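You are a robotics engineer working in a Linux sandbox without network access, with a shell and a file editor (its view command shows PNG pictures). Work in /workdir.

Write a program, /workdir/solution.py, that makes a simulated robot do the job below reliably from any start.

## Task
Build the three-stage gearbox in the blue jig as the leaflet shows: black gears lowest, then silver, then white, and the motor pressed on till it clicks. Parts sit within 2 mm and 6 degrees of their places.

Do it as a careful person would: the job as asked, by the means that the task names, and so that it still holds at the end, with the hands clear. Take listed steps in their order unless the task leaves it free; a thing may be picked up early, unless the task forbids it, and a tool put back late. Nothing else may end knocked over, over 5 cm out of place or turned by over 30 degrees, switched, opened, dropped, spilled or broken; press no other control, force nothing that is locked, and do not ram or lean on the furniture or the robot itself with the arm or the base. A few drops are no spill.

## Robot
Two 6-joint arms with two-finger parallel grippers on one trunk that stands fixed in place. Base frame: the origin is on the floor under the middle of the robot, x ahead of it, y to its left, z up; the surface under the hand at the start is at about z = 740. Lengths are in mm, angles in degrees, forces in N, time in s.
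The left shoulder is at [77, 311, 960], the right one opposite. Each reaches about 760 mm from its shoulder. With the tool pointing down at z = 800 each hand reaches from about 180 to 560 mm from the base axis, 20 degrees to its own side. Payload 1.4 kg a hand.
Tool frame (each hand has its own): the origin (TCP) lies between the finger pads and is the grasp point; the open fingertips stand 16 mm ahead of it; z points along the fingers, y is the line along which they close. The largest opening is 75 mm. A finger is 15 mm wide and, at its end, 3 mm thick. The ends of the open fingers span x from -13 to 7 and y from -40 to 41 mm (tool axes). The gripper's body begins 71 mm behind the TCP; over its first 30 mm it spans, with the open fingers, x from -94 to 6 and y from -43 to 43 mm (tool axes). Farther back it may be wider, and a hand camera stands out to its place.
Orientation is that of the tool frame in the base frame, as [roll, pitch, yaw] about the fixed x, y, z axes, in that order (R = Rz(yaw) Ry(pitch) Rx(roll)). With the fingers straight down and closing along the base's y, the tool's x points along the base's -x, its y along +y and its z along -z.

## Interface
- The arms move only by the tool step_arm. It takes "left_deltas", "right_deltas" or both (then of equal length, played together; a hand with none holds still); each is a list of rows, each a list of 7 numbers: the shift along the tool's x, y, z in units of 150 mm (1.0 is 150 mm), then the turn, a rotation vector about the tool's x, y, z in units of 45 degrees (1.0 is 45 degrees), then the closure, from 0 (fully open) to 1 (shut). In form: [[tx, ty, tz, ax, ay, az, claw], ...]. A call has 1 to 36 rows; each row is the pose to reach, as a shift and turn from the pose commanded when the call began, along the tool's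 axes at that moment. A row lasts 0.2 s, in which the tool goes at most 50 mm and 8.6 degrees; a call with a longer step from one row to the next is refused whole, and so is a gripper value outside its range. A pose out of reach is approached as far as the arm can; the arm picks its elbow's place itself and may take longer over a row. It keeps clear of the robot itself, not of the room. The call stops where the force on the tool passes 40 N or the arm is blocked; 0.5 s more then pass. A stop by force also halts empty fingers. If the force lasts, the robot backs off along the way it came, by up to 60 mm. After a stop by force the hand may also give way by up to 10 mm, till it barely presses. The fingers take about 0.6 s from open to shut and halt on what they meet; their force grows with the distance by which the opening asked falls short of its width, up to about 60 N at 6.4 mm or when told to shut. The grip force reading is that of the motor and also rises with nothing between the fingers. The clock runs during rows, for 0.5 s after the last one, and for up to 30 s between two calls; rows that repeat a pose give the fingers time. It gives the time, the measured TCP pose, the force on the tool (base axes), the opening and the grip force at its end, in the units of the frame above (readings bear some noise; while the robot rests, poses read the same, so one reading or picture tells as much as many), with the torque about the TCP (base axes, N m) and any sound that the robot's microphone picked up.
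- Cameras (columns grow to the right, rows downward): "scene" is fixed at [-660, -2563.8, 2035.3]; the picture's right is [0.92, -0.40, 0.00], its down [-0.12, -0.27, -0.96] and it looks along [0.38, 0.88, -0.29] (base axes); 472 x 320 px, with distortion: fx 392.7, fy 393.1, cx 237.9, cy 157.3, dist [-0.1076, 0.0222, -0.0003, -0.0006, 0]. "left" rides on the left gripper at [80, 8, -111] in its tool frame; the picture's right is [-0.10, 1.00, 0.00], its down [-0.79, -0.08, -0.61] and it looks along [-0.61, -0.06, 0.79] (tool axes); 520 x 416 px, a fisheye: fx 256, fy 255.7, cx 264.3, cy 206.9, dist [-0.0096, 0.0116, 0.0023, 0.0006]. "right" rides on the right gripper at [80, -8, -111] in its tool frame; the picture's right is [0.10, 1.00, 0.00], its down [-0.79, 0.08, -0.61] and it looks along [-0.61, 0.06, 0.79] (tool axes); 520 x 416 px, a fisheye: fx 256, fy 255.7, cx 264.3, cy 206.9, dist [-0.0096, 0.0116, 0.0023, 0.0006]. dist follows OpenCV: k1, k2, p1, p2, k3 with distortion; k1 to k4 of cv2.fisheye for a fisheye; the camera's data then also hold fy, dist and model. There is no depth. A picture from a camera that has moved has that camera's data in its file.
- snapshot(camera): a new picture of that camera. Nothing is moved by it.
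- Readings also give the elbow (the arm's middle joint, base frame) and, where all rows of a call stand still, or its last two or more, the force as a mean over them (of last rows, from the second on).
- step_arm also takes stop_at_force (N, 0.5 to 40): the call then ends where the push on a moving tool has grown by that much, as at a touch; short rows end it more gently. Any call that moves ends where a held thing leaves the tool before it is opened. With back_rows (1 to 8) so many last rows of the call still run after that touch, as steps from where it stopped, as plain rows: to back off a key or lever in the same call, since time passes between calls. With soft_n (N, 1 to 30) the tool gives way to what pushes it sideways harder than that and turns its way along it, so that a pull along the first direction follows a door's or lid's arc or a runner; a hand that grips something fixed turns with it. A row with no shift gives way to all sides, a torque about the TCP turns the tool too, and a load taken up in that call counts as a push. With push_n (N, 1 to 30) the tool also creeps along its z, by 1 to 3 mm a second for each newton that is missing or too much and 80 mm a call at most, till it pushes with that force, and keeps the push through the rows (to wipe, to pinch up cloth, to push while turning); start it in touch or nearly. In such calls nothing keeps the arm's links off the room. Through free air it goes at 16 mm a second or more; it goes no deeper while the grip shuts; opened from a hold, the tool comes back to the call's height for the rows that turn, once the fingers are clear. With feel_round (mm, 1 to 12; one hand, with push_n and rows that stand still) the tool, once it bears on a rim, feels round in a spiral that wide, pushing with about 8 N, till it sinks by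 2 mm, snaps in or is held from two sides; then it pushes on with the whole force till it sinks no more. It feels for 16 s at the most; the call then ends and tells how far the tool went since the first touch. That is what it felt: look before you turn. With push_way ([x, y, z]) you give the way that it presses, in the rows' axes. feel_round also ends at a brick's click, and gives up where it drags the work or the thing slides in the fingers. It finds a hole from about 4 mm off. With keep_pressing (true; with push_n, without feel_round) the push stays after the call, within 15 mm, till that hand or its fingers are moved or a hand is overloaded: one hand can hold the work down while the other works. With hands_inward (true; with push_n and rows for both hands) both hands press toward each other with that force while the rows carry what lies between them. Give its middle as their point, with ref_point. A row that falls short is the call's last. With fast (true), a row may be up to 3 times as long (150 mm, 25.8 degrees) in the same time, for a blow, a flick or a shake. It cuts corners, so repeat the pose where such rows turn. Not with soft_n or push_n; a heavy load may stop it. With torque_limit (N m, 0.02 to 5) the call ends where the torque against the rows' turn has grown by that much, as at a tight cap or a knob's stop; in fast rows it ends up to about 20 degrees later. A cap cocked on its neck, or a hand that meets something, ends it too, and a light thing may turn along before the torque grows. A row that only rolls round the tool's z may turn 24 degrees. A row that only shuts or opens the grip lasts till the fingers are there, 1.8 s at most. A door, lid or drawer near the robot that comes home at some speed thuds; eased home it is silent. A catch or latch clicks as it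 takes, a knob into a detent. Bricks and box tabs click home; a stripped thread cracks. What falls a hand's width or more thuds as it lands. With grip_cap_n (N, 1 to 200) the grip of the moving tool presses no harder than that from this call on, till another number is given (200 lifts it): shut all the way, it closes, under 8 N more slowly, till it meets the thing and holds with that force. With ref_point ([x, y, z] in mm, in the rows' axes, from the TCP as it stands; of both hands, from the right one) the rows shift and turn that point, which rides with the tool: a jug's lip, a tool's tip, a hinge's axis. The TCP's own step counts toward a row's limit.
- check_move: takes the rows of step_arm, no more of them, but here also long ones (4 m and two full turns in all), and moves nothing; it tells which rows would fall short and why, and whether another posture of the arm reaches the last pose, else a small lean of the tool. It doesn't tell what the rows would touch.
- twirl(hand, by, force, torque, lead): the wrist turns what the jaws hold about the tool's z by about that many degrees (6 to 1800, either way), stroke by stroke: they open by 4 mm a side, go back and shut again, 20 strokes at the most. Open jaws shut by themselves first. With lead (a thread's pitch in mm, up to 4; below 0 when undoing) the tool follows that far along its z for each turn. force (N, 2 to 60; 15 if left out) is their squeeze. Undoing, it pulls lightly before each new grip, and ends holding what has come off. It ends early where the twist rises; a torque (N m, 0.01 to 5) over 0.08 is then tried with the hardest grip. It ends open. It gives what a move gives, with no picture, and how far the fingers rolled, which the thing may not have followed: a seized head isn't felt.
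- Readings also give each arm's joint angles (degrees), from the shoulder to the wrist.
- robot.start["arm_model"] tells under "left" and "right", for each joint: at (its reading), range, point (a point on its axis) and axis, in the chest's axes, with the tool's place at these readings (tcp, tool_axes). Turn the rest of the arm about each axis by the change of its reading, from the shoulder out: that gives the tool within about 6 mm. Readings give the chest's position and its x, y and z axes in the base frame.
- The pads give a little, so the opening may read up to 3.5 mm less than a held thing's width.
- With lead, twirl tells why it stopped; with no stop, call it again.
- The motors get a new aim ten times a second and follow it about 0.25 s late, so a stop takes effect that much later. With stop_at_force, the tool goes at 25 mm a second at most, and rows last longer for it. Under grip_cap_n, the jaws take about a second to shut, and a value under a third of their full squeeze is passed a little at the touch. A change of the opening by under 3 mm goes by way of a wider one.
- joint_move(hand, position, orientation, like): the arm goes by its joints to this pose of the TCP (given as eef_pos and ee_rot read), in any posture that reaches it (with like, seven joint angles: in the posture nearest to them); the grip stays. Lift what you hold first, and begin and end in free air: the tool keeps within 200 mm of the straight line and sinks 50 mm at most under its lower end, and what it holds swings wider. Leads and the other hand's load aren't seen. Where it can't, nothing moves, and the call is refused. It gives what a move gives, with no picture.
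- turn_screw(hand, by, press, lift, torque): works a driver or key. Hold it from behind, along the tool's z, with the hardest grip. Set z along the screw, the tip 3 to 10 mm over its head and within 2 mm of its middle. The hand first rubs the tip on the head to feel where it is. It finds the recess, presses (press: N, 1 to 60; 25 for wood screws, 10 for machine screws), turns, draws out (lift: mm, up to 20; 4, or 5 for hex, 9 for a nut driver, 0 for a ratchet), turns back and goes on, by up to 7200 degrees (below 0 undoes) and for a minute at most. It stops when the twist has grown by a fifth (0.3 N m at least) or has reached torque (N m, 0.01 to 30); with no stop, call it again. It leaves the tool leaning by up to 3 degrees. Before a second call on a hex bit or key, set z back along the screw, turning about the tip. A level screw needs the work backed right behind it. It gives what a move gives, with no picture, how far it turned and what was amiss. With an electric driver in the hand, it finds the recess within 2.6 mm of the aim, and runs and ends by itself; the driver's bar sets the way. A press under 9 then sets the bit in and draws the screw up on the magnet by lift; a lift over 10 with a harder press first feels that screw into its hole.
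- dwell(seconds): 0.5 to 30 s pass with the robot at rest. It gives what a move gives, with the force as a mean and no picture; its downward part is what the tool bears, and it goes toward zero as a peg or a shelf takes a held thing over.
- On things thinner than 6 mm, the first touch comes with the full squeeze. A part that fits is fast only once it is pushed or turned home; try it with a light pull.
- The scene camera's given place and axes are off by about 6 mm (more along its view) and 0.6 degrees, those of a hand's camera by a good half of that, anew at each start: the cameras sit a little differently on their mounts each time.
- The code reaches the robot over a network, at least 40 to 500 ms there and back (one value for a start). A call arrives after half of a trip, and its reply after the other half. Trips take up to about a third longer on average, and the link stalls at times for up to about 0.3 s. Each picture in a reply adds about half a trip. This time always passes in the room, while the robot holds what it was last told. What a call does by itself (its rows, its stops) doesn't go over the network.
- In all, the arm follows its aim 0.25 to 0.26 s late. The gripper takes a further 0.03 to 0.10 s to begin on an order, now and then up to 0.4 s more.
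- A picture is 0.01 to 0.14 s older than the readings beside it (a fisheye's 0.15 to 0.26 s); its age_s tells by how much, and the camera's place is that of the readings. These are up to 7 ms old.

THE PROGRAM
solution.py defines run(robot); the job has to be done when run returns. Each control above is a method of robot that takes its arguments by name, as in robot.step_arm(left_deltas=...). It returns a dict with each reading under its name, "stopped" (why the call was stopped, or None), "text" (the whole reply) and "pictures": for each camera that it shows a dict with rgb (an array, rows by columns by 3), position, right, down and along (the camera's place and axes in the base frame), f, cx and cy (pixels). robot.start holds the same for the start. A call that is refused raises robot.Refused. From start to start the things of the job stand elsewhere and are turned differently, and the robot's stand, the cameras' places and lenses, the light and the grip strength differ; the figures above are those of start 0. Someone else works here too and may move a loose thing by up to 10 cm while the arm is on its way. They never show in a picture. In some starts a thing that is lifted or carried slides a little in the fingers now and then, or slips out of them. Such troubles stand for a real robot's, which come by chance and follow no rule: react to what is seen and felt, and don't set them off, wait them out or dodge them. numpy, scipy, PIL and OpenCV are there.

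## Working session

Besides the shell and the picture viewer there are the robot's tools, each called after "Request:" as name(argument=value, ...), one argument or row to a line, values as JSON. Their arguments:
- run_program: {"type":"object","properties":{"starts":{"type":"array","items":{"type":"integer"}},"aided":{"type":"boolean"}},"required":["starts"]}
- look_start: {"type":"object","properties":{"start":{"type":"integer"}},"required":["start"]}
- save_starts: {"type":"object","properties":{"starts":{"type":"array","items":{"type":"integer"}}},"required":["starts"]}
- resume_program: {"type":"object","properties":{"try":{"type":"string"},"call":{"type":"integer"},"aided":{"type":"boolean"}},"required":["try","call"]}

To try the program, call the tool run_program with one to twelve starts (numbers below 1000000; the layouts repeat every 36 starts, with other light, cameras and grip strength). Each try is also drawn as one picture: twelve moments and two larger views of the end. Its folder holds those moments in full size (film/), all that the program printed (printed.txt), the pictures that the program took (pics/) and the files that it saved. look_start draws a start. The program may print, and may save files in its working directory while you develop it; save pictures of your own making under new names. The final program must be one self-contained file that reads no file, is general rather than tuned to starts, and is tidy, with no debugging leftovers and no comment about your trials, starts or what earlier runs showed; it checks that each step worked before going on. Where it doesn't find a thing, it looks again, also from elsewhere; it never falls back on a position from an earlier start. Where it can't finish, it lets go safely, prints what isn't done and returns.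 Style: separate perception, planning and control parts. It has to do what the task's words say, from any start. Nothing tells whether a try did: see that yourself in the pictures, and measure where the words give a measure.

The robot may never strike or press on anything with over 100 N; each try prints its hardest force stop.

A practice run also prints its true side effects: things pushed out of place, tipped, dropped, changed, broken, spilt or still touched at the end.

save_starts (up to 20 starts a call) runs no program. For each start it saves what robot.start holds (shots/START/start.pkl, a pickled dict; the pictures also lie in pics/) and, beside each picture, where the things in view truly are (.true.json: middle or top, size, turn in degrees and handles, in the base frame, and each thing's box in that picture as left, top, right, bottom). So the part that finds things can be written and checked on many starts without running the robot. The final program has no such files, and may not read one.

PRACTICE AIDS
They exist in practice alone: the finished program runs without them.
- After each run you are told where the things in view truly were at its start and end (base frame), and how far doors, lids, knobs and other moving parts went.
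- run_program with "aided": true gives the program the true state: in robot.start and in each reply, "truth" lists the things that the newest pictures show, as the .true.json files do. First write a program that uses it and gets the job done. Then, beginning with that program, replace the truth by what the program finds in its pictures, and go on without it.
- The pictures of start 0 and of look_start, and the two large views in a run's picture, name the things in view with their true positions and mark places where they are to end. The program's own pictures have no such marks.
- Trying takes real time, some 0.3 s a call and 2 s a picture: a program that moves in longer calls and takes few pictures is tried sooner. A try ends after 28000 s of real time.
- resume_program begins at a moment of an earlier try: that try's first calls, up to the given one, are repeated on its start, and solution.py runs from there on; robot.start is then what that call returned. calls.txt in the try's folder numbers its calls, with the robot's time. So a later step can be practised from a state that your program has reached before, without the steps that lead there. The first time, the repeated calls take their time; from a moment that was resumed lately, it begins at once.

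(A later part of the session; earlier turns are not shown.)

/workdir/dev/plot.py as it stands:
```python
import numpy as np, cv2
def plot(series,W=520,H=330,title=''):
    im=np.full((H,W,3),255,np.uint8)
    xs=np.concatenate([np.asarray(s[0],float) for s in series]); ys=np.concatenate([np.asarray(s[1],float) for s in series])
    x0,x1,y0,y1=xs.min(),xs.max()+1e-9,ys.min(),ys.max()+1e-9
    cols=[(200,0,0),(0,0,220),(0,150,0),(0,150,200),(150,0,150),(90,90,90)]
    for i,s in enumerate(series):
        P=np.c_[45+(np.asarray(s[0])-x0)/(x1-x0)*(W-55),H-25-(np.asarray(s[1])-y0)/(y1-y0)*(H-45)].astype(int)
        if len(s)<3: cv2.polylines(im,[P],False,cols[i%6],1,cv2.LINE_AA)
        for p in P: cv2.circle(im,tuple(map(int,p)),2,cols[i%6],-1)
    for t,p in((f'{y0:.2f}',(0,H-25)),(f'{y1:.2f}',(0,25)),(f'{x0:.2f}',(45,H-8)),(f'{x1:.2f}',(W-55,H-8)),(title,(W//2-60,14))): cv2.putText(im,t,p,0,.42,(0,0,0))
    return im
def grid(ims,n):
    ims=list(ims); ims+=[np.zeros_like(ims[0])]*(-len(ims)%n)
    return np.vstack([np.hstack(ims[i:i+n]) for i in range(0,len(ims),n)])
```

```bash
cd /workdir; cat src/50_job.py; cat dev/tr.py dev/rec.py dev/build.py dev/ed.py
```

```text
# ================================================================ the job

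@dataclass
class Seat:
    """Where a part belongs, as an offset from the jig or from a part fitted before.

    Coming down, the part meets a pin, a bore or a dowel at each of the entry heights. Once let
    go it may lie beside its place by the play, a twist.
    """
    name: str
    kind: Kind
    base: Thing
    offset: np.ndarray
    entries: tuple
    play: tuple
    colour: str = None

    @property
    def pose(self):
        return self.base.pose @ self.offset


class Scout:
    """Takes the arms' cameras round the bench."""
    SURVEY = [(0, 310, 0), (-36, 330, 0), (-38, 500, 15), (-10, 500, 15), (20, 500, 15), (36, 310, 0)]
    JIG_VIEWS = [(240, 0, 10, 10), (220, 55, 15, 15), (200, 30, 30, 20), (220, -30, 30, 10), (230, -55, 10, 25), (250, 0, 0, 35)]

    def __init__(self, bench, arms, planner):
        self.bench, self.arms, self.planner = bench, arms, planner

    def park(self, arm):
        goal = arm.chain.solve(hand_pose(arm.chain, 65 * arm.side, 330, 980, 0))
        if abs(arm.q - goal).max() > 5:
            arm.move(*self.planner.route(arm, goal))

    def go(self, arm, q):
        """Takes an arm to a posture, with the other arm out of the way."""
        self.park(self.arms[arm is self.arms[0]])
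        arm.move(*self.planner.route(arm, q), rest=2)

    def pictures(self, arm, postures):
        for q in postures:
            if q is not None:
                self.go(arm, q)
                yield arm.picture()

    def survey(self, arm, variant):
        """Pictures of the bench on an arm's side; each variant shows it from other places."""
        swing, roll = 12 * (variant % 3 - (variant % 3 == 2) * 3), 25 * (variant % 2)
        poses = [hand_pose(arm.chain, (azimuth + swing) * arm.side, radius, TABLE + 190, pitch, roll)
                 for azimuth, radius, pitch in self.SURVEY]
        return list(self.pictures(arm, map(arm.chain.solve, poses)))

    def calibrate(self, arm, jig):
        """Learns an arm's errors, and the jig's place, from views of the jig all round."""
        views = (self.planner.view(arm, jig.middle() + (0, 0, 10), *view) for view in self.JIG_VIEWS)
        return sum(self.bench.observe(picture, jig) for picture in self.pictures(arm, views)) >= 3

    def find_jig(self, pictures):
        """Picks the jig from the pictures one by one, as the cameras do not agree yet."""
        options = []
        for picture in pictures:
            finder = Finder(self.bench, [picture])
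            for jig in finder.find([JIG]):
                options.append((finder.adopted[jig].density * finder.adopted[jig].gain, jig.pose))
                self.bench.forget(jig)
        if not options:
            return None
        pose = max(options, key=lambda option: option[0])[1]
        yaw = 90 + wrap(heading(pose[:3, 0]) - 90, 180)
        return self.bench.add(Thing(JIG, shift(*pose[:2, 3], TABLE) @ turn('z', yaw)), [15, 15, .1, .03, .03, 7])

    def explore(self):
        """Finds the jig, calibrates both arms on it, and finds everything else."""
        for variant in range(3):
            pictures = [picture for arm in self.arms for picture in self.survey(arm, variant)]
            jig = self.find_jig(pictures)
            if jig and all(self.calibrate(arm, jig) for arm in self.arms[::-1]):
                finder = Finder(self.bench, pictures)
                finder.find_fixtures(jig)
                finder.find_parts()
                return jig
            if jig:
                self.bench.forget(jig)
        raise Setback('the jig is not to be found')

    def look_round(self, point, kind):
        """Looks round a point from up to three sides, till no part of a kind is lacking."""
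        arm = min(self.arms, key=lambda arm: length(point - arm.chain.base) - 60 * (length(point - arm.tool()[:3, 3]) < 200))
        point = np.r_[point[:2], TABLE]
        for picture in self.pictures(arm, (self.planner.view(arm, point, 290, roll, 5, 5) for roll in (0, 60, -60))):
            Finder(self.bench, [picture]).find_parts()
            if not self.bench.lacks(kind):
                return

    def look_everywhere(self, variant):
        pictures = [picture for arm in self.arms for picture in self.survey(arm, variant)]
        for part in self.bench.loose_parts():
            self.bench.forget(part)
        Finder(self.bench, pictures).find_parts()


class Fitter:
    """Takes parts from the bench and fits them, one at a time."""
    TRIES, HOVER, SINK = 10, 4.0, 5.0
    PROBES = [(0, 0), (0, 0), (-1.6, 0), (1.6, 0), (0, 1.6), (0, -1.6)]

    def __init__(self, bench, planner, scout, jig):
        self.bench, self.planner, self.scout = bench, planner, scout
        self.stack = [jig]
        self.arm = self.part = None
        self.surveys = 0

    @property
    def holding(self):
        return bool(self.part and self.part.holder)

    def fit(self, seat):
        """Fits a part to its seat, trying again after each setback."""
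        setbacks, self.part = 0, None
        for _ in range(self.TRIES):
            try:
                if setbacks:
                    self.recover(regrip=setbacks > 1)
                if not self.holding:
                    setbacks = 0
                    self.fetch(seat)
                return self.insert(seat)
            except Setback as setback:
                print(f'{seat.name}: {setback}')
                setbacks += 1
        raise Setback(f'the {seat.name} could not be fitted')

    def recover(self, regrip):
        """Backs the working hand off. A part that it does not hold is looked for anew."""
        arm, part = self.arm, self.part
        if not part:
            return
        arm.grip(arm.asked_opening)
        if self.holding and arm.opening < part.kind.width - 4:
            self.let_go(0)
        if arm.tool()[2, 3] < TABLE + 190:
            self.rise(35)
        if self.holding and regrip:
            self.set_down(self.planner.spare_pose(arm, part))
        elif not self.holding:
            self.part = None
            self.bench.forget(part)
            self.scout.look_round(part.middle(), part.kind)

    def rise(self, height, speed=0.25):
        self.arm.glide(shift(z=height) @ self.arm.tool(), speed)

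    def candidates(self, seat):
        """The loose parts that may suit a seat. A gear's colour is sure only from close by."""
        def suits(part):
            doubts = {colour: abs(shade - part.shade) for colour, shade in PLANET_SHADES.items()}
            return not seat.colour or doubts[seat.colour] <= (min(doubts.values()) if part.inspected else 0.75)
        return [part for part in self.bench.loose_parts() if part.kind is seat.kind and suits(part)]

    def choose(self, seat):
        """The loose part for a seat; if none is known, it is looked for."""
        if not self.candidates(seat):
            self.surveys += 1
            self.scout.look_everywhere(self.surveys)
        if not self.candidates(seat):
            raise Setback('it is not to be found')
        shade = PLANET_SHADES.get(seat.colour)
        return min(self.candidates(seat), key=lambda part: length(part.middle() - seat.pose[:3, 3]) +
                   (3000 * max(abs(part.shade - shade), 0.2) if seat.colour else 0))

    def fetch(self, seat):
        """Ends with the part for a seat in a hand, gripped in a way that suits the seat."""
        relays, looked = 0, False
        for _ in range(12):
            if self.part not in self.candidates(seat):
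                self.part = None
                self.part, looked = self.choose(seat), False
            part = self.part
            plan = self.planner.plan(part, seat.pose, relays)
            above = shift(z=max(42, part.kind.shape.height - part.kind.grip_height + 22)) @ part.pose @ plan.grasp
            way = difference(above, plan.arm.tool())
            self.arm = plan.arm
            self.arm.asked_opening = min(part.kind.width + Planner.PICK_GAP, Gripper.WIDEST)
            if not looked or length(way[:3]) > 12 or length(way[3:]) > 12:
                self.scout.go(self.arm, self.arm.aim(above))
            if not looked or length(way[:3]) > 60:
                self.inspect()
                looked = True
                continue
            self.pick(plan.grasp)
            if plan.relay is None:
                return
            self.set_down(plan.relay)
            relays, looked = relays + 1, False
        raise Setback('it could not be taken')

    def inspect(self):
        """Finds the part anew from close by. If it has gone, it is looked for nearby."""
        part, self.part = self.part, None
        self.bench.forget(part)
        self.part = Finder(self.bench, [self.arm.picture()]).find_near(part.kind, part.middle())
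        if self.part:
            self.part.inspected = True
        else:
            self.scout.look_round(part.middle(), part.kind)

    def pick(self, grasp):
        arm, part, kind = self.arm, self.part, self.part.kind
        weights = (1, 1, .1, .25, .25, .15)
        arm.poise(part.pose @ grasp, apply(arm.tool(), (0, 0, 10)), 10, weights, 2.5, 1)
        if not self.bench.observe(arm.picture(), part):
            raise Setback('it is not under the hand')
        for _ in range(4):
            arm.poise(part.pose @ grasp, apply(arm.tool(), (0, 0, 10)), 10, weights, 0.9, 4)
            arm.dip(arm.tool()[:3, 3], (arm.tool() - part.pose @ grasp)[2, 3], free=True)
            if -1.8 < (arm.tool() - part.pose @ grasp)[2, 3] < 1.3:
                break
        arm.grip(kind.width - 6.5)
        if not -3.5 < arm.opening - kind.width < 2:
            arm.grip(kind.width + Planner.PICK_GAP)
            raise Setback('the fingers did not close on it')
        self.bench.take(part, arm.sensor)
        arm.drive.load(kind.mass)
        self.rise(45 if kind is SPINDLE else 30)

    def let_go(self, gap):
        part = self.part
        part.place, part.holder = part.pose, None
        self.arm.drive.load(0)
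        self.arm.grip(part.kind.width + gap)

    def set_down(self, pose):
        """Stands the held part on the mat."""
        arm, part = self.arm, self.part
        self.scout.go(arm, arm.aim(shift(z=25) @ pose @ inverse(part.place)))
        self.check_grip(arm.picture())
        arm.poise(pose @ inverse(part.place), part.pose[:3, 3], self.HOVER + 1, (.2, .2, .15, .8, .8, .1), 0.9, 4)
        arm.dip(part.pose[:3, 3], part.pose[2, 3] - TABLE + self.SINK - 2)
        self.let_go(Planner.PICK_GAP)
        part.place = shift(*part.pose[:2, 3], TABLE) @ turn('z', heading(part.pose[:3, 0]))
        self.bench.belief.reset(part, np.diag(Bench.UPRIGHT ** 2))
        self.rise(part.kind.shape.height - part.kind.grip_height + 20)

    def check_grip(self, picture):
        """Finds the held part in a picture; it may have slid in the fingers."""
        if not self.bench.observe(picture, self.part):
            self.bench.loosen(self.part, [4, .2, 4, .5, 8, .5])
            if not self.bench.observe(picture, self.part):
                raise Setback('it is not seen in the hand')

    def look_at_stack(self):
        picture = self.arm.picture()
        housing = [thing for thing in self.stack[1:] if thing.kind.period == 180]
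        discs = [thing for thing in self.stack if thing.kind.period == 120]
        for thing in self.stack[:1] + housing[-1:] + discs[-1:]:
            self.bench.observe(picture, thing)
        return picture

    def insert(self, seat):
        arm, part = self.arm, self.part
        alike = turn('z', np.arange(0, 360, part.kind.period or 10))
        raised = shift(z=5) @ seat.pose
        part.place = part.place @ inverse(self.planner.best_pose(arm, part, raised @ alike, True)) @ raised
        top = max(apply(thing.pose, thing.kind.shape.rims)[:, 2].max() for thing in self.stack)
        self.scout.go(arm, arm.aim(self.tool_over(seat, top - seat.pose[2, 3] + 12)))
        self.check_grip(self.look_at_stack())
        for entry in seat.entries:
            self.enter(seat, entry)
        arm.glide(self.tool_over(seat, -1), 0.06, free=False)
        if self.height(seat) > 2:
            arm.press(self.tip(), 8)
        if part.kind is MOTOR:
            self.click_on(seat)
        self.let_go(Planner.RELEASE_GAP)
        self.bench.put(part, seat.base, seat.offset, seat.play)
        self.stack.append(part)
        self.rise(part.kind.shape.height - part.kind.grip_height + 22)
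        self.check_seat(part, seat)
        return part

    def tool_over(self, seat, height, aside=(0, 0)):
        """The tool's pose that holds the part at a height over its seat."""
        return shift(*aside, height) @ seat.pose @ inverse(self.part.place)

    def height(self, seat):
        return self.part.pose[2, 3] - seat.pose[2, 3]

    def tip(self):
        """The middle of the held part's face that meets the stack."""
        return apply(self.part.pose, (0, 0, {COVER: 25, MOTOR: 5}.get(self.part.kind, 0)))

    def hover(self, seat, entry, aside):
        """Brings the held part onto the shoulder's arc through an entry."""
        kind = self.part.kind
        tilt = 0.15 + kind.shape.radius / 150
        weights = 1, 1, .15, tilt, tilt, {0: .02, 120: .3, 180: .6}[kind.period]
        if entry == seat.entries[0]:
            self.arm.poise(self.tool_over(seat, entry, aside), self.tip(), self.HOVER, weights, 0.8, 3)
            self.check_grip(self.look_at_stack())
        self.arm.poise(self.tool_over(seat, entry, aside), self.tip(), self.HOVER, weights, 0.45, 6)

    def enter(self, seat, entry):
        """Lowers the held part past an entry. If it stays on top, it is tried a little aside."""
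        arm = self.arm
        outward = turn('z', heading(self.tip() - arm.chain.base))[:2, :2]
        fingertips = apply(self.tool_over(seat, 0), (7, 0, Gripper.TIP))[2] - seat.pose[2, 3]
        inside = max(entry - 2.5, entry - fingertips + 1 if self.part.kind is BEARING else 0)
        for probe in self.PROBES:
            self.hover(seat, entry, outward @ probe)
            arm.dip(self.tip(), self.height(seat) - entry + self.SINK)
            if self.height(seat) > inside:
                arm.press(self.tip(), 5)
            if self.height(seat) < inside:
                return
            self.bench.touch(self.part, seat.base, seat.pose[2, 3] + entry - 0.4)
            self.bench.loosen(seat.base, [.3, .3, 0, 0, 0, 1.5 * (seat.base.kind.period == 120)])
            self.rise(7, 0.1)
        raise Setback('it does not go in')

    def click_on(self, seat):
        self.arm.clicked = False
        for force in (12, 20, 30, 38):
            self.arm.press(self.tip(), force)
            if self.arm.clicked:
                return

    def check_seat(self, part, seat):
        picture = self.look_at_stack()
        fit = self.bench.fit(picture, part, [0, 0, 3, 3, 3, 0])


def build(fitter, jig):
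    """The leaflet's steps, in their order. One pin of each disc points away from the robot."""
    snug, pins = (.3, .3, .3, .3, .3, .5), turn('z', -90)
    housing = fitter.fit(Seat('cover', COVER, jig, shift(z=22), (5.5,), snug))
    fitter.fit(Seat('bearing', BEARING, housing, shift(z=29), (5,), snug))
    disc = fitter.fit(Seat('spindle', SPINDLE, housing, shift(z=-9) @ pins, (46,), (.3, .3, .3, .3, .3, 3)))
    for colour, ring, ring_height, planet_height in zip(PLANET_SHADES, RINGS, (34, 18, 15), (64, 79, 94)):
        if colour != 'black':
            disc = fitter.fit(Seat('carrier', CARRIER, jig, shift(z=planet_height - 14.5) @ pins, (9,), (1, 1, .3, .3, .3, 3)))
        for angle in PIN_ANGLES:
            offset = turn('z', angle) @ shift(PIN_CIRCLE, 0, disc.kind.shape.height - PIN_LENGTH + 1.3)
            fitter.fit(Seat(f'{colour} planet', PLANET, disc, offset, (PIN_LENGTH,), (.4, .4, .3, .3, .3, 1), colour))
        over_planets = TABLE + planet_height + 9.5 - housing.pose[2, 3] - ring_height
        housing = fitter.fit(Seat(ring.name, ring, housing, shift(z=ring_height), (over_planets, 5.5), snug))
    fitter.fit(Seat('motor', MOTOR, housing, shift(z=6), (8.5,), snug))


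def run(robot):
    bench = Bench()
    arms = [Arm(robot, name, bench.belief) for name in ('right', 'left')]
    planner = Planner(bench, arms)
    scout = Scout(bench, arms, planner)
    jig = scout.explore()
    build(Fitter(bench, planner, scout, jig), jig)
    for arm in arms:
        scout.park(arm)
import sys, time
RESUME = None
T = dict(robot=None, out=open('trace.txt', 'w'), n=0)
KN = {'gear cover': COVER, 'ball bearing': BEARING, 'output spindle': SPINDLE, 'planet carrier': CARRIER, 'geared motor': MOTOR, 'gear tray': TRAY, 'leaflet': LEAFLET, **{k.name + ' gear': k for k in RINGS}, **{c + ' planet gear': PLANET for c in PLANET_SHADES}}
def say(*a): print('%4d' % (T['robot'].base + len(T['robot'].log)), *a, file=T['out'], flush=True)
def hook(cls, name):
    def deco(g):
        f = getattr(cls, name); setattr(cls, name, lambda *a, **k: g(f, *a, **k))
    return deco
def truth_of(t):
    rep = next((l[2] for l in T['robot'].log[::-1] if l[0] == 'snapshot'), {})
    c = [u for u in rep.get('truth') or [] if KN.get(u['name']) is t.kind]
    if not c: return ''
    u = min(c, key=lambda u: length(t.middle() - u['centre']))
    return 'TRUE %s %s z%.0f yaw %.0f tilt %.0f' % (u['name'][:2], u['centre'][:2], u['foot_top_z'][0], u['yaw'], u['tilt'])
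def pose_of(p): return '%s yaw %.1f tilt %.1f' % (p[:3, 3].round(1), heading(p[:3, 0]), tilt_of(p))
@hook(Arm, 'picture')
def _(f, a):
    p = f(a); r = T['robot']; p.note = dict(tag=sys._getframe(2).f_code.co_name, arm=a.name, call=len(r.log) - 1, play=a.play.copy(), opening=a.opening, values=a.sensor.values.copy(), things=[], fits=[], known=[(t.kind.name, t.pose.copy(), bool(t.holder), t.fitted) for t in T['bench'].things])
    if p.note['tag'] == 'look_at_stack': p.note['tag'] = sys._getframe(3).f_code.co_name
    r.notes.append(p.note); return p
@hook(Bench, 'observe')
def _(f, b, p, t):
    T['fit'] = None; ok = f(b, p, t); fit = T['fit']
    p.note['things'].append((t.kind.name, t.pose.copy())); p.note['values'] = p.sensor.values.copy(); p.note['fits'].append((fit.support, fit.surprise))
    if p.note['tag'] != 'pictures' or not ok: say('     see', p.note['tag'], t.kind.name, '%.2f/%.0f' % (fit.support, fit.surprise), '' if ok else 'BAD', *([pose_of(t.pose), truth_of(t)] if t.holder or not t.fitted and t.kind in PARTS else []))
    return ok
@hook(Bench, 'fit')
def _(f, b, p, t, *a):
    fit = T['fit'] = f(b, p, t, *a)
    if sys._getframe(2).f_code.co_name == 'check_seat':
        say('   SEAT', t.kind.name, '%.2f/%.0f' % (fit.support, fit.surprise), difference(fit.pose, t.pose), pose_of(t.pose), truth_of(t)); p.note['things'].append((t.kind.name, fit.pose.copy()))
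    return fit
@hook(Arm, 'settle')
def _(f, a, goal, point, *r, **k):
    n = len(T['robot'].log); e0 = a.error(goal, point); e = f(a, goal, point, *r, **k); say('     settle %.2f in %d' % (e, len(T['robot'].log) - n), e0, a.error(goal, point)); return e
def state():
    s = T['fitter']; return (s.arm.error(s.tool_over(T['seat'], 0), s.tip()) if s.holding and T.get('seat') else s.arm.tool()[:3, 3])
@hook(Arm, 'dip')
def _(f, a, point, depth, **k): q = a.q; z = a.tool()[2, 3]; f(a, point, depth, **k); say('    dip %.1f -> %.1f' % (depth, z - a.tool()[2, 3]), '' if k else state(), 'lack %.2f' % a.dip_lack)
@hook(Arm, 'press')
def _(f, a, point, force, **k):
    try: f(a, point, force, **k)
    finally: say('    press', force, state(), np.array(T['robot'].log[-2][2][a.name + '_force']), a.clicked)
@hook(Arm, 'grip')
def _(f, a, opening): s = state(); f(a, opening); say('    grip %.1f -> %.1f %.0fN' % (opening, a.opening, a.squeeze), s)
@hook(Arm, 'send')
def _(f, a, *r, **k):
    try: f(a, *r, **k)
    except Setback: say('  STOP', a.q, a.reply['text'].split('chest axes')[1][60:500], '|', a.reply['text'].split('clock')[0][:400]); raise
@hook(Planner, 'plan')
def _(f, s, part, goal, *r):
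    p = f(s, part, goal, *r); say('  plan', part.kind.name, '%.2f' % part.shade, pose_of(part.pose), p.arm.name, 'pitch %.0f cost %.1f' % (180 - tilt_of(p.grasp), p.cost), '' if p.relay is None else 'RELAY ' + pose_of(p.relay)); return p
@hook(Fitter, 'inspect')
def _(f, s):
    part = s.part; f(s)
    if not s.part: say('  GONE', part.kind.name, part.middle(), truth_of(part))
@hook(Fitter, 'hover')
def _(f, s, seat, entry, *r): T['seat'] = seat; say('   hover', entry, *r, 'q', s.arm.q.round()); f(s, seat, entry, *r)
@hook(Fitter, 'recover')
def _(f, s, **k): say(' RECOVER', k, s.holding); f(s, **k)
_print = print
def print(*a, **k):
    if 'file' not in k and T['robot']: say(' PRINT', *a)
    _print(*a, **k)
@hook(Scout, 'look_everywhere')
def _(f, s, *r): say(' SURVEY'); f(s, *r)
@hook(Fitter, 'fit')
def _(f, s, seat):
    T['n'] += 1; T['fitter'], T['seat'] = s, None
    if T['n'] < len(s.stack): return s.stack[T['n']]
    r = T['robot']; r.checkpoint(T['n'], s); say('== STEP', T['n'], seat.name, 'clock %.0f cpu %.0f' % (s.scout.arms[0].reply['clock'], time.process_time()), [k.name for k in PARTS if s.bench.lacks(k)])
    return f(s, seat)
@hook(Bench, '__init__')
def _(f, b): f(b); T['bench'] = b
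@hook(Scout, 'explore')
def _(f, s):
    j = f(s); say('jig', pose_of(j.pose)); return j
_plain = run
def run(robot):
    T['robot'] = robot
    if not RESUME: return _plain(robot)
    s = robot.restore(*RESUME); T['bench'] = s.bench; build(s, s.stack[0])
    for a in s.scout.arms: s.scout.park(a)
import pickle, time, traceback, io, os
np.set_printoptions(precision=2, suppress=True, linewidth=200)
_run = run
class Recorder:
    def __init__(s, robot):
        s._r = robot; s.start = robot.start; s.Refused = robot.Refused; s.log = []; s.notes = []; s.base = 0; s.checks = {}
    def __getattr__(s, name):
        f = getattr(s._r, name)
        def call(**kw):
            t = time.time()
            try: out = f(**kw)
            except s.Refused as e:
                s.log.append((name, kw, str(e), 0)); raise
            o = dict(out)
            if o.get('pictures'): o['pictures'] = {k: {**p, 'rgb': cv2.imencode('.png', p['rgb'])[1]} for k, p in o['pictures'].items()}
            s.log.append((name, kw, o, time.time() - t)); return out
        return call
    def checkpoint(s, tag, state):
        class P(pickle.Pickler):
            def persistent_id(p, o):
                if o is s: return 'robot'
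                if isinstance(o, Kind): return 'kind ' + o.name
                if isinstance(o, type) and globals().get(o.__name__) is o: return 'class ' + o.__name__
        b = io.BytesIO(); P(b, 2).dump(state); s.checks[tag] = (s.base + len(s.log), b.getvalue())
    def restore(s, run, tag):
        n, data = pickle.load(open(f'/workdir/runs/{run}/checks.pkl', 'rb'))[tag]; s.base = n
        class U(pickle.Unpickler):
            def persistent_load(u, i):
                if i == 'robot': return s
                if i[:5] == 'class': return globals()[i[6:]]
                return next(k for k in [JIG, KIT_PLATE, TRAY, LEAFLET, STAND, *PARTS] if k.name == i[5:])
        return U(io.BytesIO(data)).load()
def run(robot):
    r = Recorder(robot); t = time.time()
    try: _run(r)
    except Exception: print(traceback.format_exc()[-900:])
    pickle.dump((r.start, r.log, r.notes), open('rec.pkl', 'wb')); pickle.dump(r.checks, open('checks.pkl', 'wb'))
    print('calls', len(r.log), 'pics', sum(l[0] == 'snapshot' for l in r.log), 'real %.0f cpu %.0f' % (time.time() - t, time.process_time()))
"""build.py [extra dev files]: src/*.py (+ extras, + recorder) -> solution.py ; 'final' = no extras"""
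import sys,glob
def source(): return ''.join(open(f).read() for f in sorted(glob.glob('/workdir/src/*.py')))
if __name__=='__main__':
    s=source()
    if sys.argv[1:]!=['final']:
        for f in sys.argv[1:]+['rec']: s+='\n\n'+open(f'/workdir/dev/{f}.py').read()
    open('/workdir/solution.py','w').write(s); compile(s,'solution.py','exec'); print(s.count('\n'),'lines')
def sub(f,a,b,n=1):
    f=f'/workdir/{f}.py' if '/' in f else f'/workdir/src/{f}.py'; s=open(f).read(); assert s.count(a)>=1,(f,a); open(f,'w').write(s.replace(a,b) if n==0 else s.replace(a,b,n))
def between(f,a,b,new):
    f=f'/workdir/{f}.py' if '/' in f else f'/workdir/src/{f}.py'; s=open(f).read(); i=s.index(a); j=s.index(b,i+1) if b else len(s); open(f,'w').write(s[:i]+new+s[j:])
```

```bash
cd /workdir; ls runs | tail -12; cat dev/c12.py dev/shp.py dev/lib.py dev/v1.py; ls runs/025_start1
```

```text
c024_start1
c024_start14
c024_start20
c024_start4
c025_start0
c025_start1
c025_start14
c025_start18
c025_start20
c025_start3
c025_start4
c025_start7
from shp import *
class Sen:
    q=play=None
    def __init__(s,d): s.d=d; s.mat_colour=90*np.array(MAT_COLOUR)
    def tool(s,q,p): return s.d['tool']
    def true_mount(s): return inverse(s.d['tool'])@s.d['pose']
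def pic(d):
    p=Picture({**d['data'],'rgb':cv2.imdecode(d['data']['rgb'],1)},Sen(d),d['opening']); return p
C=pickle.load(open('/workdir/dev/close.pkl','rb'))
if __name__=='__main__':
  A=collections.defaultdict(Acc)
  for d in C:
    p=pic(d); known=[Thing(KINDS[k],T) for k,T,h,f in d['known'] if h or f]+[Thing(JIG,d['jig'])]
    for name,T in dict(d['things']).items():
        k=KINDS[name]; t=Thing(k,T)
        if k is JIG or (k is MOTOR and d['tag'] not in('inspect','pick')): continue
        c=[u for u in d['truth'] if KN.get(u['name']) is k]
        u=min(c,key=lambda u:length(t.middle()-u['centre'])) if c else None
        if u is None or length(t.middle()-u['centre'])>5:
            if k is MOTOR and d['tag'] in('inspect','pick'): u=dict(tilt=0,name='motor',foot_top_z=[746 if T[2,3]>744.5 else 740,0])
            else: continue
        if u['tilt']>2.5: continue
        others=[o for o in known if length(o.middle()-t.middle())>1.5 or o.kind is not k]
        f=fit_edges(p,t,np.diag([2.5,2.5,2.5,1.5,1.5,2])**2,others)
        if f.support<.55: continue
        z=u['foot_top_z'][0]+k.shape.radius*np.sin(u['tilt']*RAD)*(k not in(SPINDLE,CARRIER,COVER))
        ray=Thing(k,f.pose).middle()-p.eye; exp=shift(*ray*(z-f.pose[2,3])/ray[2])@f.pose
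        A[u['name'] if k is PLANET else name].add(p,Thing(k,exp),f.pose,others,np.diag([5,5,.7,1.5,1.5,2])**2)
  for k,a in A.items(): a.show(k)
from lib import *
import collections
def labelled(p,thing,others):
    """edge points with shape-parameter derivatives"""
    sh=thing.kind.shape; eye=apply(inverse(thing.pose),p.eye); step=max(1.8*p.pixel_size(thing.pose[:3,3]),sh.radius/40); out=[]
    for i,pc in enumerate(sh.pieces):
        nm='%s%g'%(pc.material[:2],getattr(pc,'outer',0))+('@%g'%pc.top)
        for pts,tan,pr in pc.outline(eye,step):
            if not len(pts): continue
            seen=(sh.distance(pr)>-.1)&(sh.cast(eye,pts-eye,.12)[0]>1); W=apply(thing.pose,pts); seen&=p.shows(W)
            for o in others: seen&=p.cast(o,W-p.eye,.3)[0]>1
            flat=abs(tan[0,2])<.5; top=abs(pts[0,2]-pc.top)<1e-6; rad=(pts-(pc.x,pc.y,0))*(1,1,0); d={}
            if isinstance(pc,Tube):
                inner=pc.inner and abs(length(rad[0])-pc.inner)<1e-6; e=nm+(' in' if inner else ' out')+('' if not flat else ' top' if top else ' foot')
                d[e+' r']=rad/length(rad)[:,None]
                if flat: d[e+' z']=np.tile((0,0,1.),(len(pts),1))
                if pc.x or pc.y: d[nm[:4]+' off']=np.tile(np.r_[pc.x,pc.y,0]/np.hypot(pc.x,pc.y),(len(pts),1))
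            else:
                ax=int(abs(tan[0,0])>.5); d[nm+' half%d'%ax]=np.eye(3)[ax]*np.sign(rad[:,ax:ax+1]); d[nm+' z']=np.tile((0,0,1.),(len(pts),1))
            if seen.any(): out.append((W[seen],tan[seen]@thing.pose[:3,:3].T,{k:v[seen]@thing.pose[:3,:3].T for k,v in d.items()}))
    return out
class Acc:
    def __init__(s): s.names={}; s.H=np.zeros((80,80)); s.g=np.zeros(80); s.n=0; s.scale=[]
    def add(s,p,thing,fitted,others,prior):
        """thing: expected pose; fitted: pose of the free fit"""
        t=Thing(thing.kind,fitted); rows=[];R=[];Wt=[]
        for W,tan,d in labelled(p,t,others):
            uv=p.project(W); sl=p.project(W[:,None]+.1*np.eye(3))-uv[:,None]; al=np.einsum('ni,nij->nj',tan,sl); n=al[:,::-1]*(1,-1)/(length(al)[:,None]+1e-9); m=np.einsum('nij,nj->ni',sl,n)*10
            off,st=nearest_edges(p,uv,n,1.2); J=np.zeros((len(W),86)); J[:,:3]=m; J[:,3:6]=np.cross(W-fitted[:3,3],m)*RAD
            for k,v in d.items(): J[:,6+s.names.setdefault(k,len(s.names))]=(m*v).sum(1)
            rows.append(J); R.append(off); Wt.append(np.minimum(st/6,1)/(1+(off/.9)**2)/.6**2)
        if not rows: return
        J,r,w=np.vstack(rows),np.concatenate(R),np.concatenate(Wt); H=J.T*w@J; g=J.T*w@r; Pw=inverse(prior); tw=difference(thing.pose,fitted); H[:6,:6]+=Pw; g[:6]+=Pw@tw
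        K=H[6:,:6]@inverse(H[:6,:6]); s.H+=H[6:,6:]-K@H[:6,6:]; s.g+=g[6:]-K@g[:6]; s.n+=1; ray=thing.middle()-p.eye; s.scale.append(-tw[:3]@ray/(ray@ray)*100)
    def show(s,name):
        H=s.H/max(s.n,1)*8+np.eye(80)/.7**2; x=np.linalg.solve(H,s.g/max(s.n,1)*8); sd=np.sqrt(np.diag(inverse(H)))
        print(name,s.n,'looks farther by %% %.2f sd %.2f'%(np.median(s.scale),1.48*np.median(abs(s.scale-np.median(s.scale)))),'; '.join('%s %+.2f(%.1f)'%(k,x[i],sd[i]) for k,i in s.names.items() if sd[i]<.6))
import os; os.environ['OMP_NUM_THREADS']=os.environ['OPENBLAS_NUM_THREADS']='1'
import sys,glob,pickle,time,json; sys.path.insert(0,'/workdir/dev')
for _f in sorted(glob.glob('/workdir/src/*.py')): exec(compile(open(_f).read(),_f,'exec'))
from plot import grid,plot
np.set_printoptions(precision=2,suppress=True,linewidth=200)
def mkpic(data,sen,play,opening):
    p=Picture(data,sen,opening); p.q=data['q']; p.play=play; p.place(); return p
def load(run,start=None):
    st,log,notes=pickle.load(open(f'/workdir/runs/{run}/rec.pkl','rb'))
    st0=load_start(start) if start else st; arms={n:Arm(FakeStart(st0),n,Belief()) for n in('right','left')}; last=dict(left=st,right=st)
    for l in log:
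        if isinstance(l[2],dict):
            for n in arms:
                if n+'_eef_pos' in l[2]: last[n]=l[2]
            for n,p in (l[2].get('pictures') or {}).items():
                p['rgb']=cv2.imdecode(p['rgb'],1)
                if n in arms: arms[n].read(last[n]); p['q']=arms[n].q
    return st,log,notes
def bgr(p,gamma=.75): return np.ascontiguousarray((255*(np.asarray(p)[...,::-1]/255.)**gamma).astype(np.uint8))
class FakeStart:
    def __init__(s,st): s.start=st
def setup(run):
    st,log,notes=load(run); B=Belief(); arms={n:Arm(FakeStart(st),n,B) for n in('right','left')}
    pics=[]
    for n in notes:
        rep=log[n[2]][2]; p=mkpic(rep['pictures'][n[1]],arms[n[1]].sensor,n[3],n[4]); p.tag=n[0]; p.name=n[1]; p.truth=rep.get('truth'); pics.append(p)
    return B,arms,pics
def draw(p,things,sc=3,half=75,gamma=.75,text='',others=None,c=None):
    uv=np.vstack([visible_edges(p,t,[o for o in (others or things) if o is not t])[0] for t in things])
    if c is None: c=p.project(apply(things[0].pose,things[0].kind.shape.middle))
    c=np.clip(np.array(c).astype(int),half,[520-half,416-half]); x0,y0=c-half
    im=cv2.resize(bgr(p.rgb[y0:y0+2*half,x0:x0+2*half],gamma),None,fx=sc,fy=sc,interpolation=cv2.INTER_CUBIC)
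    for u in ((uv-[x0,y0]+.5)*sc-.5): cv2.circle(im,(int(round(u[0])),int(round(u[1]))),1 if sc>2.5 else 0,(0,0,255),-1)
    im=np.ascontiguousarray(im[::-1,::-1]); cv2.putText(im,text,(3,16),0,.5,(0,255,255),1); return im
RUNS=['011_start0','011_start1','011_start5']+[f'012_start{s}' for s in(2,3,4,7,10,14,16,17,18,20,22)]
def ready(run):
    B,arms,pics=setup(run); vals,J=pickle.load(open('/workdir/dev/calibs.pkl','rb'))[run]
    for n,a in arms.items(): a.sensor.values[:]=vals[n]
    for p in pics: p.place()
    return B,arms,pics,J
def truths(pics):
    th={}
    for p in pics:
        for t in p.truth or []: th[(t['name'],tuple(t['centre']))]=t
    return list(th.values())
def orthoT(pics,T,x0,x1,y0,y1,res,pw=8):
    X,Y=np.meshgrid(np.arange(x0,x1,res),np.arange(y1,y0,-res)); P=apply(T,np.dstack([X,Y,0*X]).reshape(-1,3)); acc=np.zeros((len(P),3)); W=np.zeros(len(P))
    for p in pics:
        d=length(P-p.eye); w=p.shows(P,4)*((p.eye[2]-P[:,2])/d**2*300)**pw
        im=cv2.remap(p.rgb,p.project(P).reshape(*X.shape,2).astype(np.float32),None,cv2.INTER_CUBIC).reshape(-1,3); acc+=im*w[:,None]; W+=w
    return np.clip(acc/(W[:,None]+1e-30),0,255).reshape(*X.shape,3)
KN={'gear cover':COVER,'ball bearing':BEARING,'output spindle':SPINDLE,'planet carrier':CARRIER,'geared motor':MOTOR,'gear tray':TRAY,'leaflet':LEAFLET,**{k.name+" gear":k for k in RINGS},**{c+" planet gear":PLANET for c in PLANET_SHADES}}
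def truth_thing(t):
    k=KN[t['name']]; return Thing(k,shift(*t['centre'][:2],t['foot_top_z'][0])@turn('z',t['yaw']+(90 if k in(SPINDLE,CARRIER,LEAFLET) else 0)))
def rows_for(B,p,t): return B.rows((t,np.eye(6)),(p.sensor,-p.sensor.camera_jacobian(p,t.pose[:3,3])))
KINDS={**{k.name:k for k in [JIG,KIT_PLATE,TRAY,LEAFLET,*PARTS]},**{c+' planet':PLANET for c in PLANET_SHADES}}
def shots(run,start=None):
    st,log,notes=load(run,start); st0=load_start(start) if start else st; B=Belief(); arms={n:Arm(FakeStart(st0),n,B) for n in('right','left')}; out=[]
    import copy
    for n in notes:
        if not isinstance(n,dict): continue
        sen=copy.copy(arms[n['arm']].sensor); sen.values=n['values']; rep=log[n['call']][2]
        p=mkpic(rep['pictures'][n['arm']],sen,n['play'],n['opening']); p.tag=n['tag']; p.name=n['arm']; p.truth=rep.get('truth'); p.things=[Thing(KINDS[k],T) for k,T in n['things']]; p.call=n['call']; out.append(p)
    return out
def crop(p,sc=3,half=60,marks=True,gamma=.75):
    c=p.project(p.things[-1].middle()) if p.things else p.project(apply(p.tool,[0,0,14]))
    ts=p.things if marks and p.things else [Thing(PLANET,shift(z=-1000))]
    return draw(p,ts,sc,half,gamma,f'{p.call} {p.tag}',c=c)
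def load_start(run):
    st=pickle.load(open(f'/workdir/runs/{run}/rec.pkl','rb'))[0]; return st
from lib import *
# v1.py run:call[,call] ... -> crops of those pictures
ims=[]; half=int(os.environ.get('H',90)); sc=float(os.environ.get('S',2))
for a in sys.argv[1:]:
    run,calls=a.split(':'); P={p.call+1:p for p in shots(run)}
    for c in calls.split(','):
        p=P[int(c)]; ims.append(crop(p,sc,half,not os.environ.get('NO')))
cv2.imwrite('/workdir/view/a.png',grid(ims,int(os.environ.get('C',4))))
calls.txt
checks.pkl
film
film.png
pics
printed.txt
rec.pkl
solution.py
trace.txt
```

```bash
cd /workdir; sed -n 1,110p runs/025_start1/trace.txt | cut -c1-190
```

```text
  49 jig [ 425.8 -150.9  740. ] yaw 90.0 tilt 0.0
  49 == STEP 1 cover clock 104 cpu 16 []
  49   plan cover 0.22 [629.1 138.7 740. ] yaw 15.0 tilt 0.0 left pitch 47 cost 11.4 RELAY [ 540. -160.  740.] yaw 0.0 tilt 0.0
  52      see inspect cover 0.84/0  [627.1 139.2 743.2] yaw 22.8 tilt 1.2 TRUE ge [627.0, 133.0] z740 yaw -158 tilt 0
  52   plan cover 0.27 [627.1 139.2 743.2] yaw 22.8 tilt 1.2 left pitch 47 cost 10.5 RELAY [ 540. -160.  740.] yaw 10.0 tilt 0.0
  54      settle 0.64 in 1 [ 2.56 -1.34  0.67 -0.01 -0.51 -0.15] [-0.63  0.72 -2.46  0.56  0.44  0.23]
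  55      see pick cover 0.68/6  [626.8 139.7 743.2] yaw 22.8 tilt 1.1 TRUE ge [627.0, 133.0] z740 yaw -158 tilt 0
  56      settle 0.30 in 1 [-0.95  1.65 -3.2   0.74  0.68  0.18] [-0.79  0.13 -2.68  0.36  0.59 -0.22]
  57     dip 12.4 -> 11.7  lack 0.26
  58     grip 51.5 -> 56.7 52N [619.74 142.7  786.76]
  61      see set_down cover 0.71/5  [ 536.2 -163.9  767.3] yaw 6.8 tilt 1.0 TRUE ge [535.0, -169.0] z765 yaw -169 tilt 2
  62      settle 0.78 in 0 [ 2.84 -1.18  0.11 -0.27 -0.55  0.24] [ 2.84 -1.18  0.11 -0.27 -0.55  0.24]
  63     dip 7.9 -> 4.2 [ 532.61 -154.3   783.74] lack 0.26
  64     grip 72.0 -> 72.3 0N [ 532.61 -154.3   783.74]
  65   plan cover 0.27 [ 537.6 -157.8  740. ] yaw 9.8 tilt 0.0 right pitch 8 cost 1.7 
  69      see inspect cover 0.85/0  [ 537.3 -164.2  741.4] yaw 13.0 tilt 0.4 TRUE ge [539.0, -162.0] z740 yaw -166 tilt 0
  69   plan cover 0.22 [ 537.3 -164.2  741.4] yaw 13.0 tilt 0.4 right pitch 8 cost 0.6 
  70      settle 1.70 in 0 [ 0.96 -0.37 -2.5   0.   -0.04  0.04] [ 0.96 -0.37 -2.5   0.   -0.04  0.04]
  71      see pick cover 0.80/12  [ 537.6 -163.   741.4] yaw 13.2 tilt 0.4 TRUE ge [539.0, -162.0] z740 yaw -166 tilt 0
  73      settle 0.32 in 2 [ 0.95  2.17 -2.71  0.09 -0.09  0.45] [ 0.4   0.24  1.41 -0.57 -0.26  1.29]
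  74     dip 8.5 -> 7.4  lack 0.26
  75     grip 51.5 -> 56.7 53N [ 539.1  -163.06  786.37]
  78      see insert jig 0.88/2 
  78      see insert cover 0.74/7  [ 427.3 -149.5  802.6] yaw 89.4 tilt 1.1 TRUE ge [427.0, -146.0] z800 yaw -90 tilt 1
  78    hover 5.5 [0. 0.] q [ 25.  32.  78.  60.  -4. -32.]
  82      settle 2.16 in 3 [ 1.63  1.06 -0.82  0.52 -0.19  0.15] [ 1.45  1.05 -1.    0.51 -0.15  0.15]
  83      see hover jig 0.88/4 
  83      see hover cover 0.79/3  [ 426.2 -152.2  772.3] yaw 89.8 tilt 0.5 TRUE ge [426.0, -149.0] z771 yaw -89 tilt 0
  89      settle 2.61 in 6 [ 1.37  1.91 -0.78  0.51 -0.17  0.21] [ 1.3   1.98 -0.61  0.24 -0.28  0.22]
  90     dip 9.6 -> 6.4 [ 1.73  1.46 -3.77  0.37 -0.38  0.19] lack 0.26
  92     press 5 [ 1.18  0.59 -1.18  0.39 -0.34  0.1 ] [1.3 0.9 5.8] False
  94     grip 66.0 -> 65.6 0N [ 426.01 -152.13  808.22]
  96      see check_seat jig 0.84/2 
  96      see check_seat cover 0.68/3 
  96    SEAT cover 0.69/1 [-0.17  0.09 -0.21  0.17  0.48  0.13] [ 425.7 -150.9  761.9] yaw 90.4 tilt 0.2 TRUE ge [425.0, -150.0] z762 yaw -89 tilt 0
  96 == STEP 2 bearing clock 214 cpu 25 []
  96   plan bearing 0.05 [ 523.4 -516.4  740. ] yaw 0.0 tilt 0.0 right pitch 8 cost 1.0 
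  98      see inspect bearing 0.73/3  [ 520.4 -513.7  739.9] yaw 0.2 tilt 0.1 TRUE ba [523.0, -516.0] z740 yaw 47 tilt 0
  98   plan bearing -0.10 [ 520.4 -513.7  739.9] yaw 0.2 tilt 0.1 right pitch 8 cost 0.0 
  99      settle 1.14 in 0 [ 3.11 -1.68  7.83 -0.52 -0.95  0.05] [ 3.11 -1.68  7.83 -0.52 -0.95  0.05]
 100      see pick bearing 0.77/7  [ 520.3 -514.6  739.9] yaw 0.0 tilt 0.1 TRUE ba [523.0, -516.0] z740 yaw 47 tilt 0
 102      settle 0.45 in 1 [ 0.66 -0.02  4.65 -0.12 -0.41  0.02] [ 0.61 -0.13  2.27 -0.09 -0.31  0.22]
 103     dip 7.7 -> 5.8  lack 0.56
 107      settle 0.31 in 3 [-0.16 -0.43  3.37 -0.06 -0.26  0.02] [ 0.54 -0.35  1.55 -0.18 -0.93 -1.11]
 108     dip 8.5 -> 14.7  lack 0.46
 112      settle 0.34 in 3 [ 3.78 -1.63  7.19 -0.35 -0.92 -0.08] [ 0.27 -0.22  1.38  0.21  0.3   0.04]
 113     dip 8.6 -> 8.8  lack 0.49
 114     grip 19.5 -> 23.9 53N [ 521.44 -514.94  759.52]
 117      see insert jig 0.90/10 
 117      see insert cover 0.60/3 
 117      see insert bearing 0.68/3  [ 421.7 -147.3  809.5] yaw 90.9 tilt 1.1 TRUE ba [423.0, -146.0] z808 yaw 96 tilt 2
 117    hover 5 [0. 0.] q [23. 33. 81. 55.  0.  4.]
 121      settle 0.95 in 3 [ 0.96  1.36  0.17  0.22 -0.32  0.19] [ 0.73  0.61  0.02  0.01 -0.3   1.12]
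 122      see hover jig 0.93/1 
 122      see hover cover 0.66/2 
 122      see hover bearing 0.73/12  [ 426.4 -151.   799.6] yaw 89.3 tilt 0.2 TRUE ba [427.0, -149.0] z799 yaw 94 tilt 2
 125      settle 0.45 in 3 [ 1.02  0.77  0.41  0.17 -0.25  1.04] [ 0.44  0.37  0.33  0.06 -0.14  1.69]
 126     dip 8.7 -> 4.1 [ 0.62 -0.61 -4.59 -0.01 -0.1   1.58] lack 0.49
 128     press 5 [ 0.69 -0.67 -4.05  0.03 -0.17  1.56] [-5.2 -1.6  7. ] False
 129    hover 5 [0. 0.] q [23. 34. 82. 53.  0.  6.]
 130      settle 0.47 in 1 [ 1.86  0.17 -1.38  0.26 -0.8   1.61] [-0.58  0.23 -0.88  0.18 -0.27  0.88]
 131      see hover jig 0.92/2 
 131      see hover cover 0.69/2 
 131      see hover bearing 0.68/13  [ 428.3 -150.7  800.7] yaw 88.7 tilt 0.4 TRUE ba [430.0, -148.0] z799 yaw 96 tilt 4
 133      settle 0.27 in 2 [-0.87  0.53 -0.79  0.17  0.37  1.67] [-0.42 -0.33 -0.79 -0.11  0.25  3.52]
 134     dip 9.8 -> 5.3 [-0.15 -0.82 -4.48 -0.02  0.15  3.51] lack 0.49
 136     press 5 [-0.26 -1.46 -4.76 -0.06  0.23  3.46] [-5.9 -3.1  6.7] False
 137    hover 5 [-1.47 -0.62] q [23. 34. 82. 53.  0.  7.]
 138      settle 0.25 in 1 [-0.13 -1.78 -0.59  0.11 -0.25  3.43] [-0.37  0.03 -0.55  0.38 -0.23  1.78]
 139      see hover jig 0.93/2 
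 139      see hover cover 0.69/3 
 139      see hover bearing 0.70/12  [ 426.5 -151.1  800.5] yaw 87.9 tilt 0.2 TRUE ba [428.0, -149.0] z799 yaw 96 tilt 4
 145      settle 0.63 in 6 [-0.58  0.32 -0.51  0.34  0.31  2.5 ] [-0.23  0.47 -0.8   0.4   0.25  2.21]
 146     dip 9.8 -> 9.4 [ 3.16  1.59 -0.44  0.71 -0.45  2.3 ] lack 0.49
 148     grip 34.0 -> 34.2 0N [ 424.49 -151.56  811.68]
 150      see check_seat jig 0.78/10 
 150      see check_seat cover 0.80/2 
 150    SEAT bearing 0.71/2 [-0.16  0.17 -3.2  -1.32 -0.57  0.  ] [ 425.7 -151.   791. ] yaw 90.4 tilt 0.7 TRUE ba [424.0, -150.0] z791 yaw 98 tilt 0
 150 == STEP 3 spindle clock 302 cpu 28 []
 150   plan spindle -0.12 [ 363.7 -279.6  740. ] yaw 0.0 tilt 0.0 right pitch 8 cost 1.1 
 152      see inspect spindle 0.82/0  [ 363.9 -280.1  740.1] yaw 9.5 tilt 0.2 TRUE ou [366.0, -279.0] z740 yaw -82 tilt 0
 152   plan spindle -0.08 [ 363.9 -280.1  740.1] yaw 9.5 tilt 0.2 right pitch 8 cost 0.1 
 153      settle 0.94 in 0 [ 1.59 -0.27  1.68 -0.15 -0.48 -0.17] [ 1.59 -0.27  1.68 -0.15 -0.48 -0.17]
 154      see pick spindle 0.78/3  [ 363.9 -279.7  740.1] yaw 10.0 tilt 0.3 TRUE ou [366.0, -279.0] z740 yaw -82 tilt 0
 154      settle 0.69 in 0 [ 1.61  0.4   1.89 -0.08 -0.47  0.41] [ 1.61  0.4   1.89 -0.08 -0.47  0.41]
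 155     dip 7.9 -> 11.4  lack 0.39
 156      settle 0.65 in 0 [-0.52  0.58 -1.02 -0.    0.18 -0.  ] [-0.52  0.58 -1.02 -0.    0.18 -0.  ]
 157     dip 11.0 -> 13.2  lack 0.29
 158      settle 0.58 in 0 [-0.24  0.55 -0.5  -0.02  0.07  0.03] [-0.24  0.55 -0.5  -0.02  0.07  0.03]
 159     dip 10.5 -> 12.6  lack 0.19
 160      settle 0.26 in 0 [-0.09  0.25 -0.12  0.01 -0.02  0.01] [-0.09  0.25 -0.12  0.01 -0.02  0.01]
 161     dip 10.1 -> 11.7  lack 0.09
 162     grip 36.5 -> 41.3 53N [ 364.46 -279.87  800.35]
 165      see insert jig 0.91/7 
 165      see insert cover 0.71/3 
 165      see insert spindle 0.74/4  [ 425.  -151.2  813.6] yaw -3.6 tilt 0.8 TRUE ou [426.0, -149.0] z811 yaw -91 tilt 1
 165    hover 46 [0. 0.] q [22. 31. 74. 66.  1. 13.]
 166      settle 0.32 in 0 [ 0.38  0.13  0.21 -0.08  0.03 -0.04] [ 0.38  0.13  0.21 -0.08  0.03 -0.04]
 167      see hover jig 0.87/4 
 167      see hover cover 0.77/4 
 167      see hover spindle 0.71/4  [ 426.5 -150.4  802.8] yaw 1.1 tilt 0.3 TRUE ou [427.0, -149.0] z801 yaw -87 tilt 0
 167      settle 0.34 in 0 [ 0.22 -0.12  0.15 -0.09  0.14 -0.86] [ 0.22 -0.12  0.15 -0.09  0.14 -0.86]
 168     dip 8.8 -> 7.3 [  1.46   0.07 -42.57   0.09  -0.3   -0.92] lack 0.09
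 170     grip 51.0 -> 51.0 0N [ 425.21 -151.7   814.35]
 172      see check_seat jig 0.87/4 
 172      see check_seat cover 0.79/4 
 172      see check_seat spindle 0.64/4 
 172    SEAT spindle 0.64/0 [-0.02 -0.03  1.31 -0.01 -0.31  0.02] [ 425.4 -151.   753.3] yaw 2.3 tilt 1.0 TRUE ou [425.0, -149.0] z753 yaw -87 tilt 0
 172 == STEP 4 black planet clock 347 cpu 30 []
 172   plan planet -0.95 [ 326.6 -106.6  740. ] yaw 0.0 tilt 0.0 right pitch 8 cost 1.6 
```

```bash
cd /workdir; grep -l "push_n\|feel_round" dev/*.py runs/*/solution.py | head; for s in 0 1 3 4 7 14 18 20; do echo "--- $s"; grep PRINT runs/025_start$s/trace.txt | cut -c1-95 | awk '{n=$1; $1=""; c[$0]++; if(!($0 in f)){f[$0]=n; o[++k]=$0}} END{for(i=1;i<=k;i++) print f[o[i]], "x" c[o[i]], o[i]}'; done
```

```text
dev/y.py
runs/021_start3/solution.py
runs/023_start3/solution.py
--- 0
99 x1  PRINT bearing: it is not under the hand
147 x1  PRINT spindle: stopped in row 9 (left hand): the held thing left the tool; the commanded
202 x9  PRINT spindle: it could not be taken
586 x1  PRINT ):
586 x1  PRINT calls 586 pics 258 real 1515 cpu 125
--- 1
234 x1  PRINT black planet: the fingers did not close on it
492 x8  PRINT silver ring: it does not go in
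1196 x1  PRINT motor: stopped in row 9 (right hand): the arm was blocked; the commanded pose is no
1225 x1  PRINT calls 1225 pics 154 real 4314 cpu 92
--- 3
504 x1  PRINT silver ring: it does not go in
725 x1  PRINT motor: stopped in row 9 (left hand): the arm was blocked; the commanded pose is now
748 x1  PRINT motor: stopped in row 8 (left hand): the arm was blocked; the commanded pose is now
766 x2  PRINT motor: it is not under the hand
807 x2  PRINT motor: stopped in row 9 (right hand): the arm was blocked; the commanded pose is no
844 x1  PRINT motor: stopped in row 13 (right hand): the held thing left the tool; the commanded
877 x3  PRINT motor: no grasp reaches the motor
885 x1  PRINT 6, in run
885 x1  PRINT calls 885 pics 159 real 2841 cpu 92
--- 4
137 x1  PRINT spindle: the fingers did not close on it
144 x5  PRINT spindle: no grasp reaches the spindle
155 x4  PRINT spindle: it is not under the hand
217 x1  PRINT ):
217 x1  PRINT calls 217 pics 63 real 621 cpu 43
--- 7
185 x10  PRINT spindle: it could not be taken
617 x1  PRINT ):
617 x1  PRINT calls 617 pics 278 real 1633 cpu 146
--- 14
107 x1  PRINT spindle: the fingers did not close on it
123 x9  PRINT spindle: a move fell short
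171 x1  PRINT ):
171 x1  PRINT calls 171 pics 50 real 505 cpu 37
--- 18
81 x1  PRINT bearing: it is not under the hand
93 x4  PRINT bearing: the fingers did not close on it
279 x6  PRINT black planet: the fingers did not close on it
363 x4  PRINT black planet: no grasp reaches the planet
375 x1  PRINT if not RESUME: return _plain(robot)
375 x1  PRINT calls 375 pics 87 real 1008 cpu 53
--- 20
447 x1  PRINT silver ring: it does not go in
569 x10  PRINT white planet: it is not to be found
1027 x1  PRINT if not RESUME: return _plain(robot)
1027 x1  PRINT calls 1027 pics 331 real 2894 cpu 134
```

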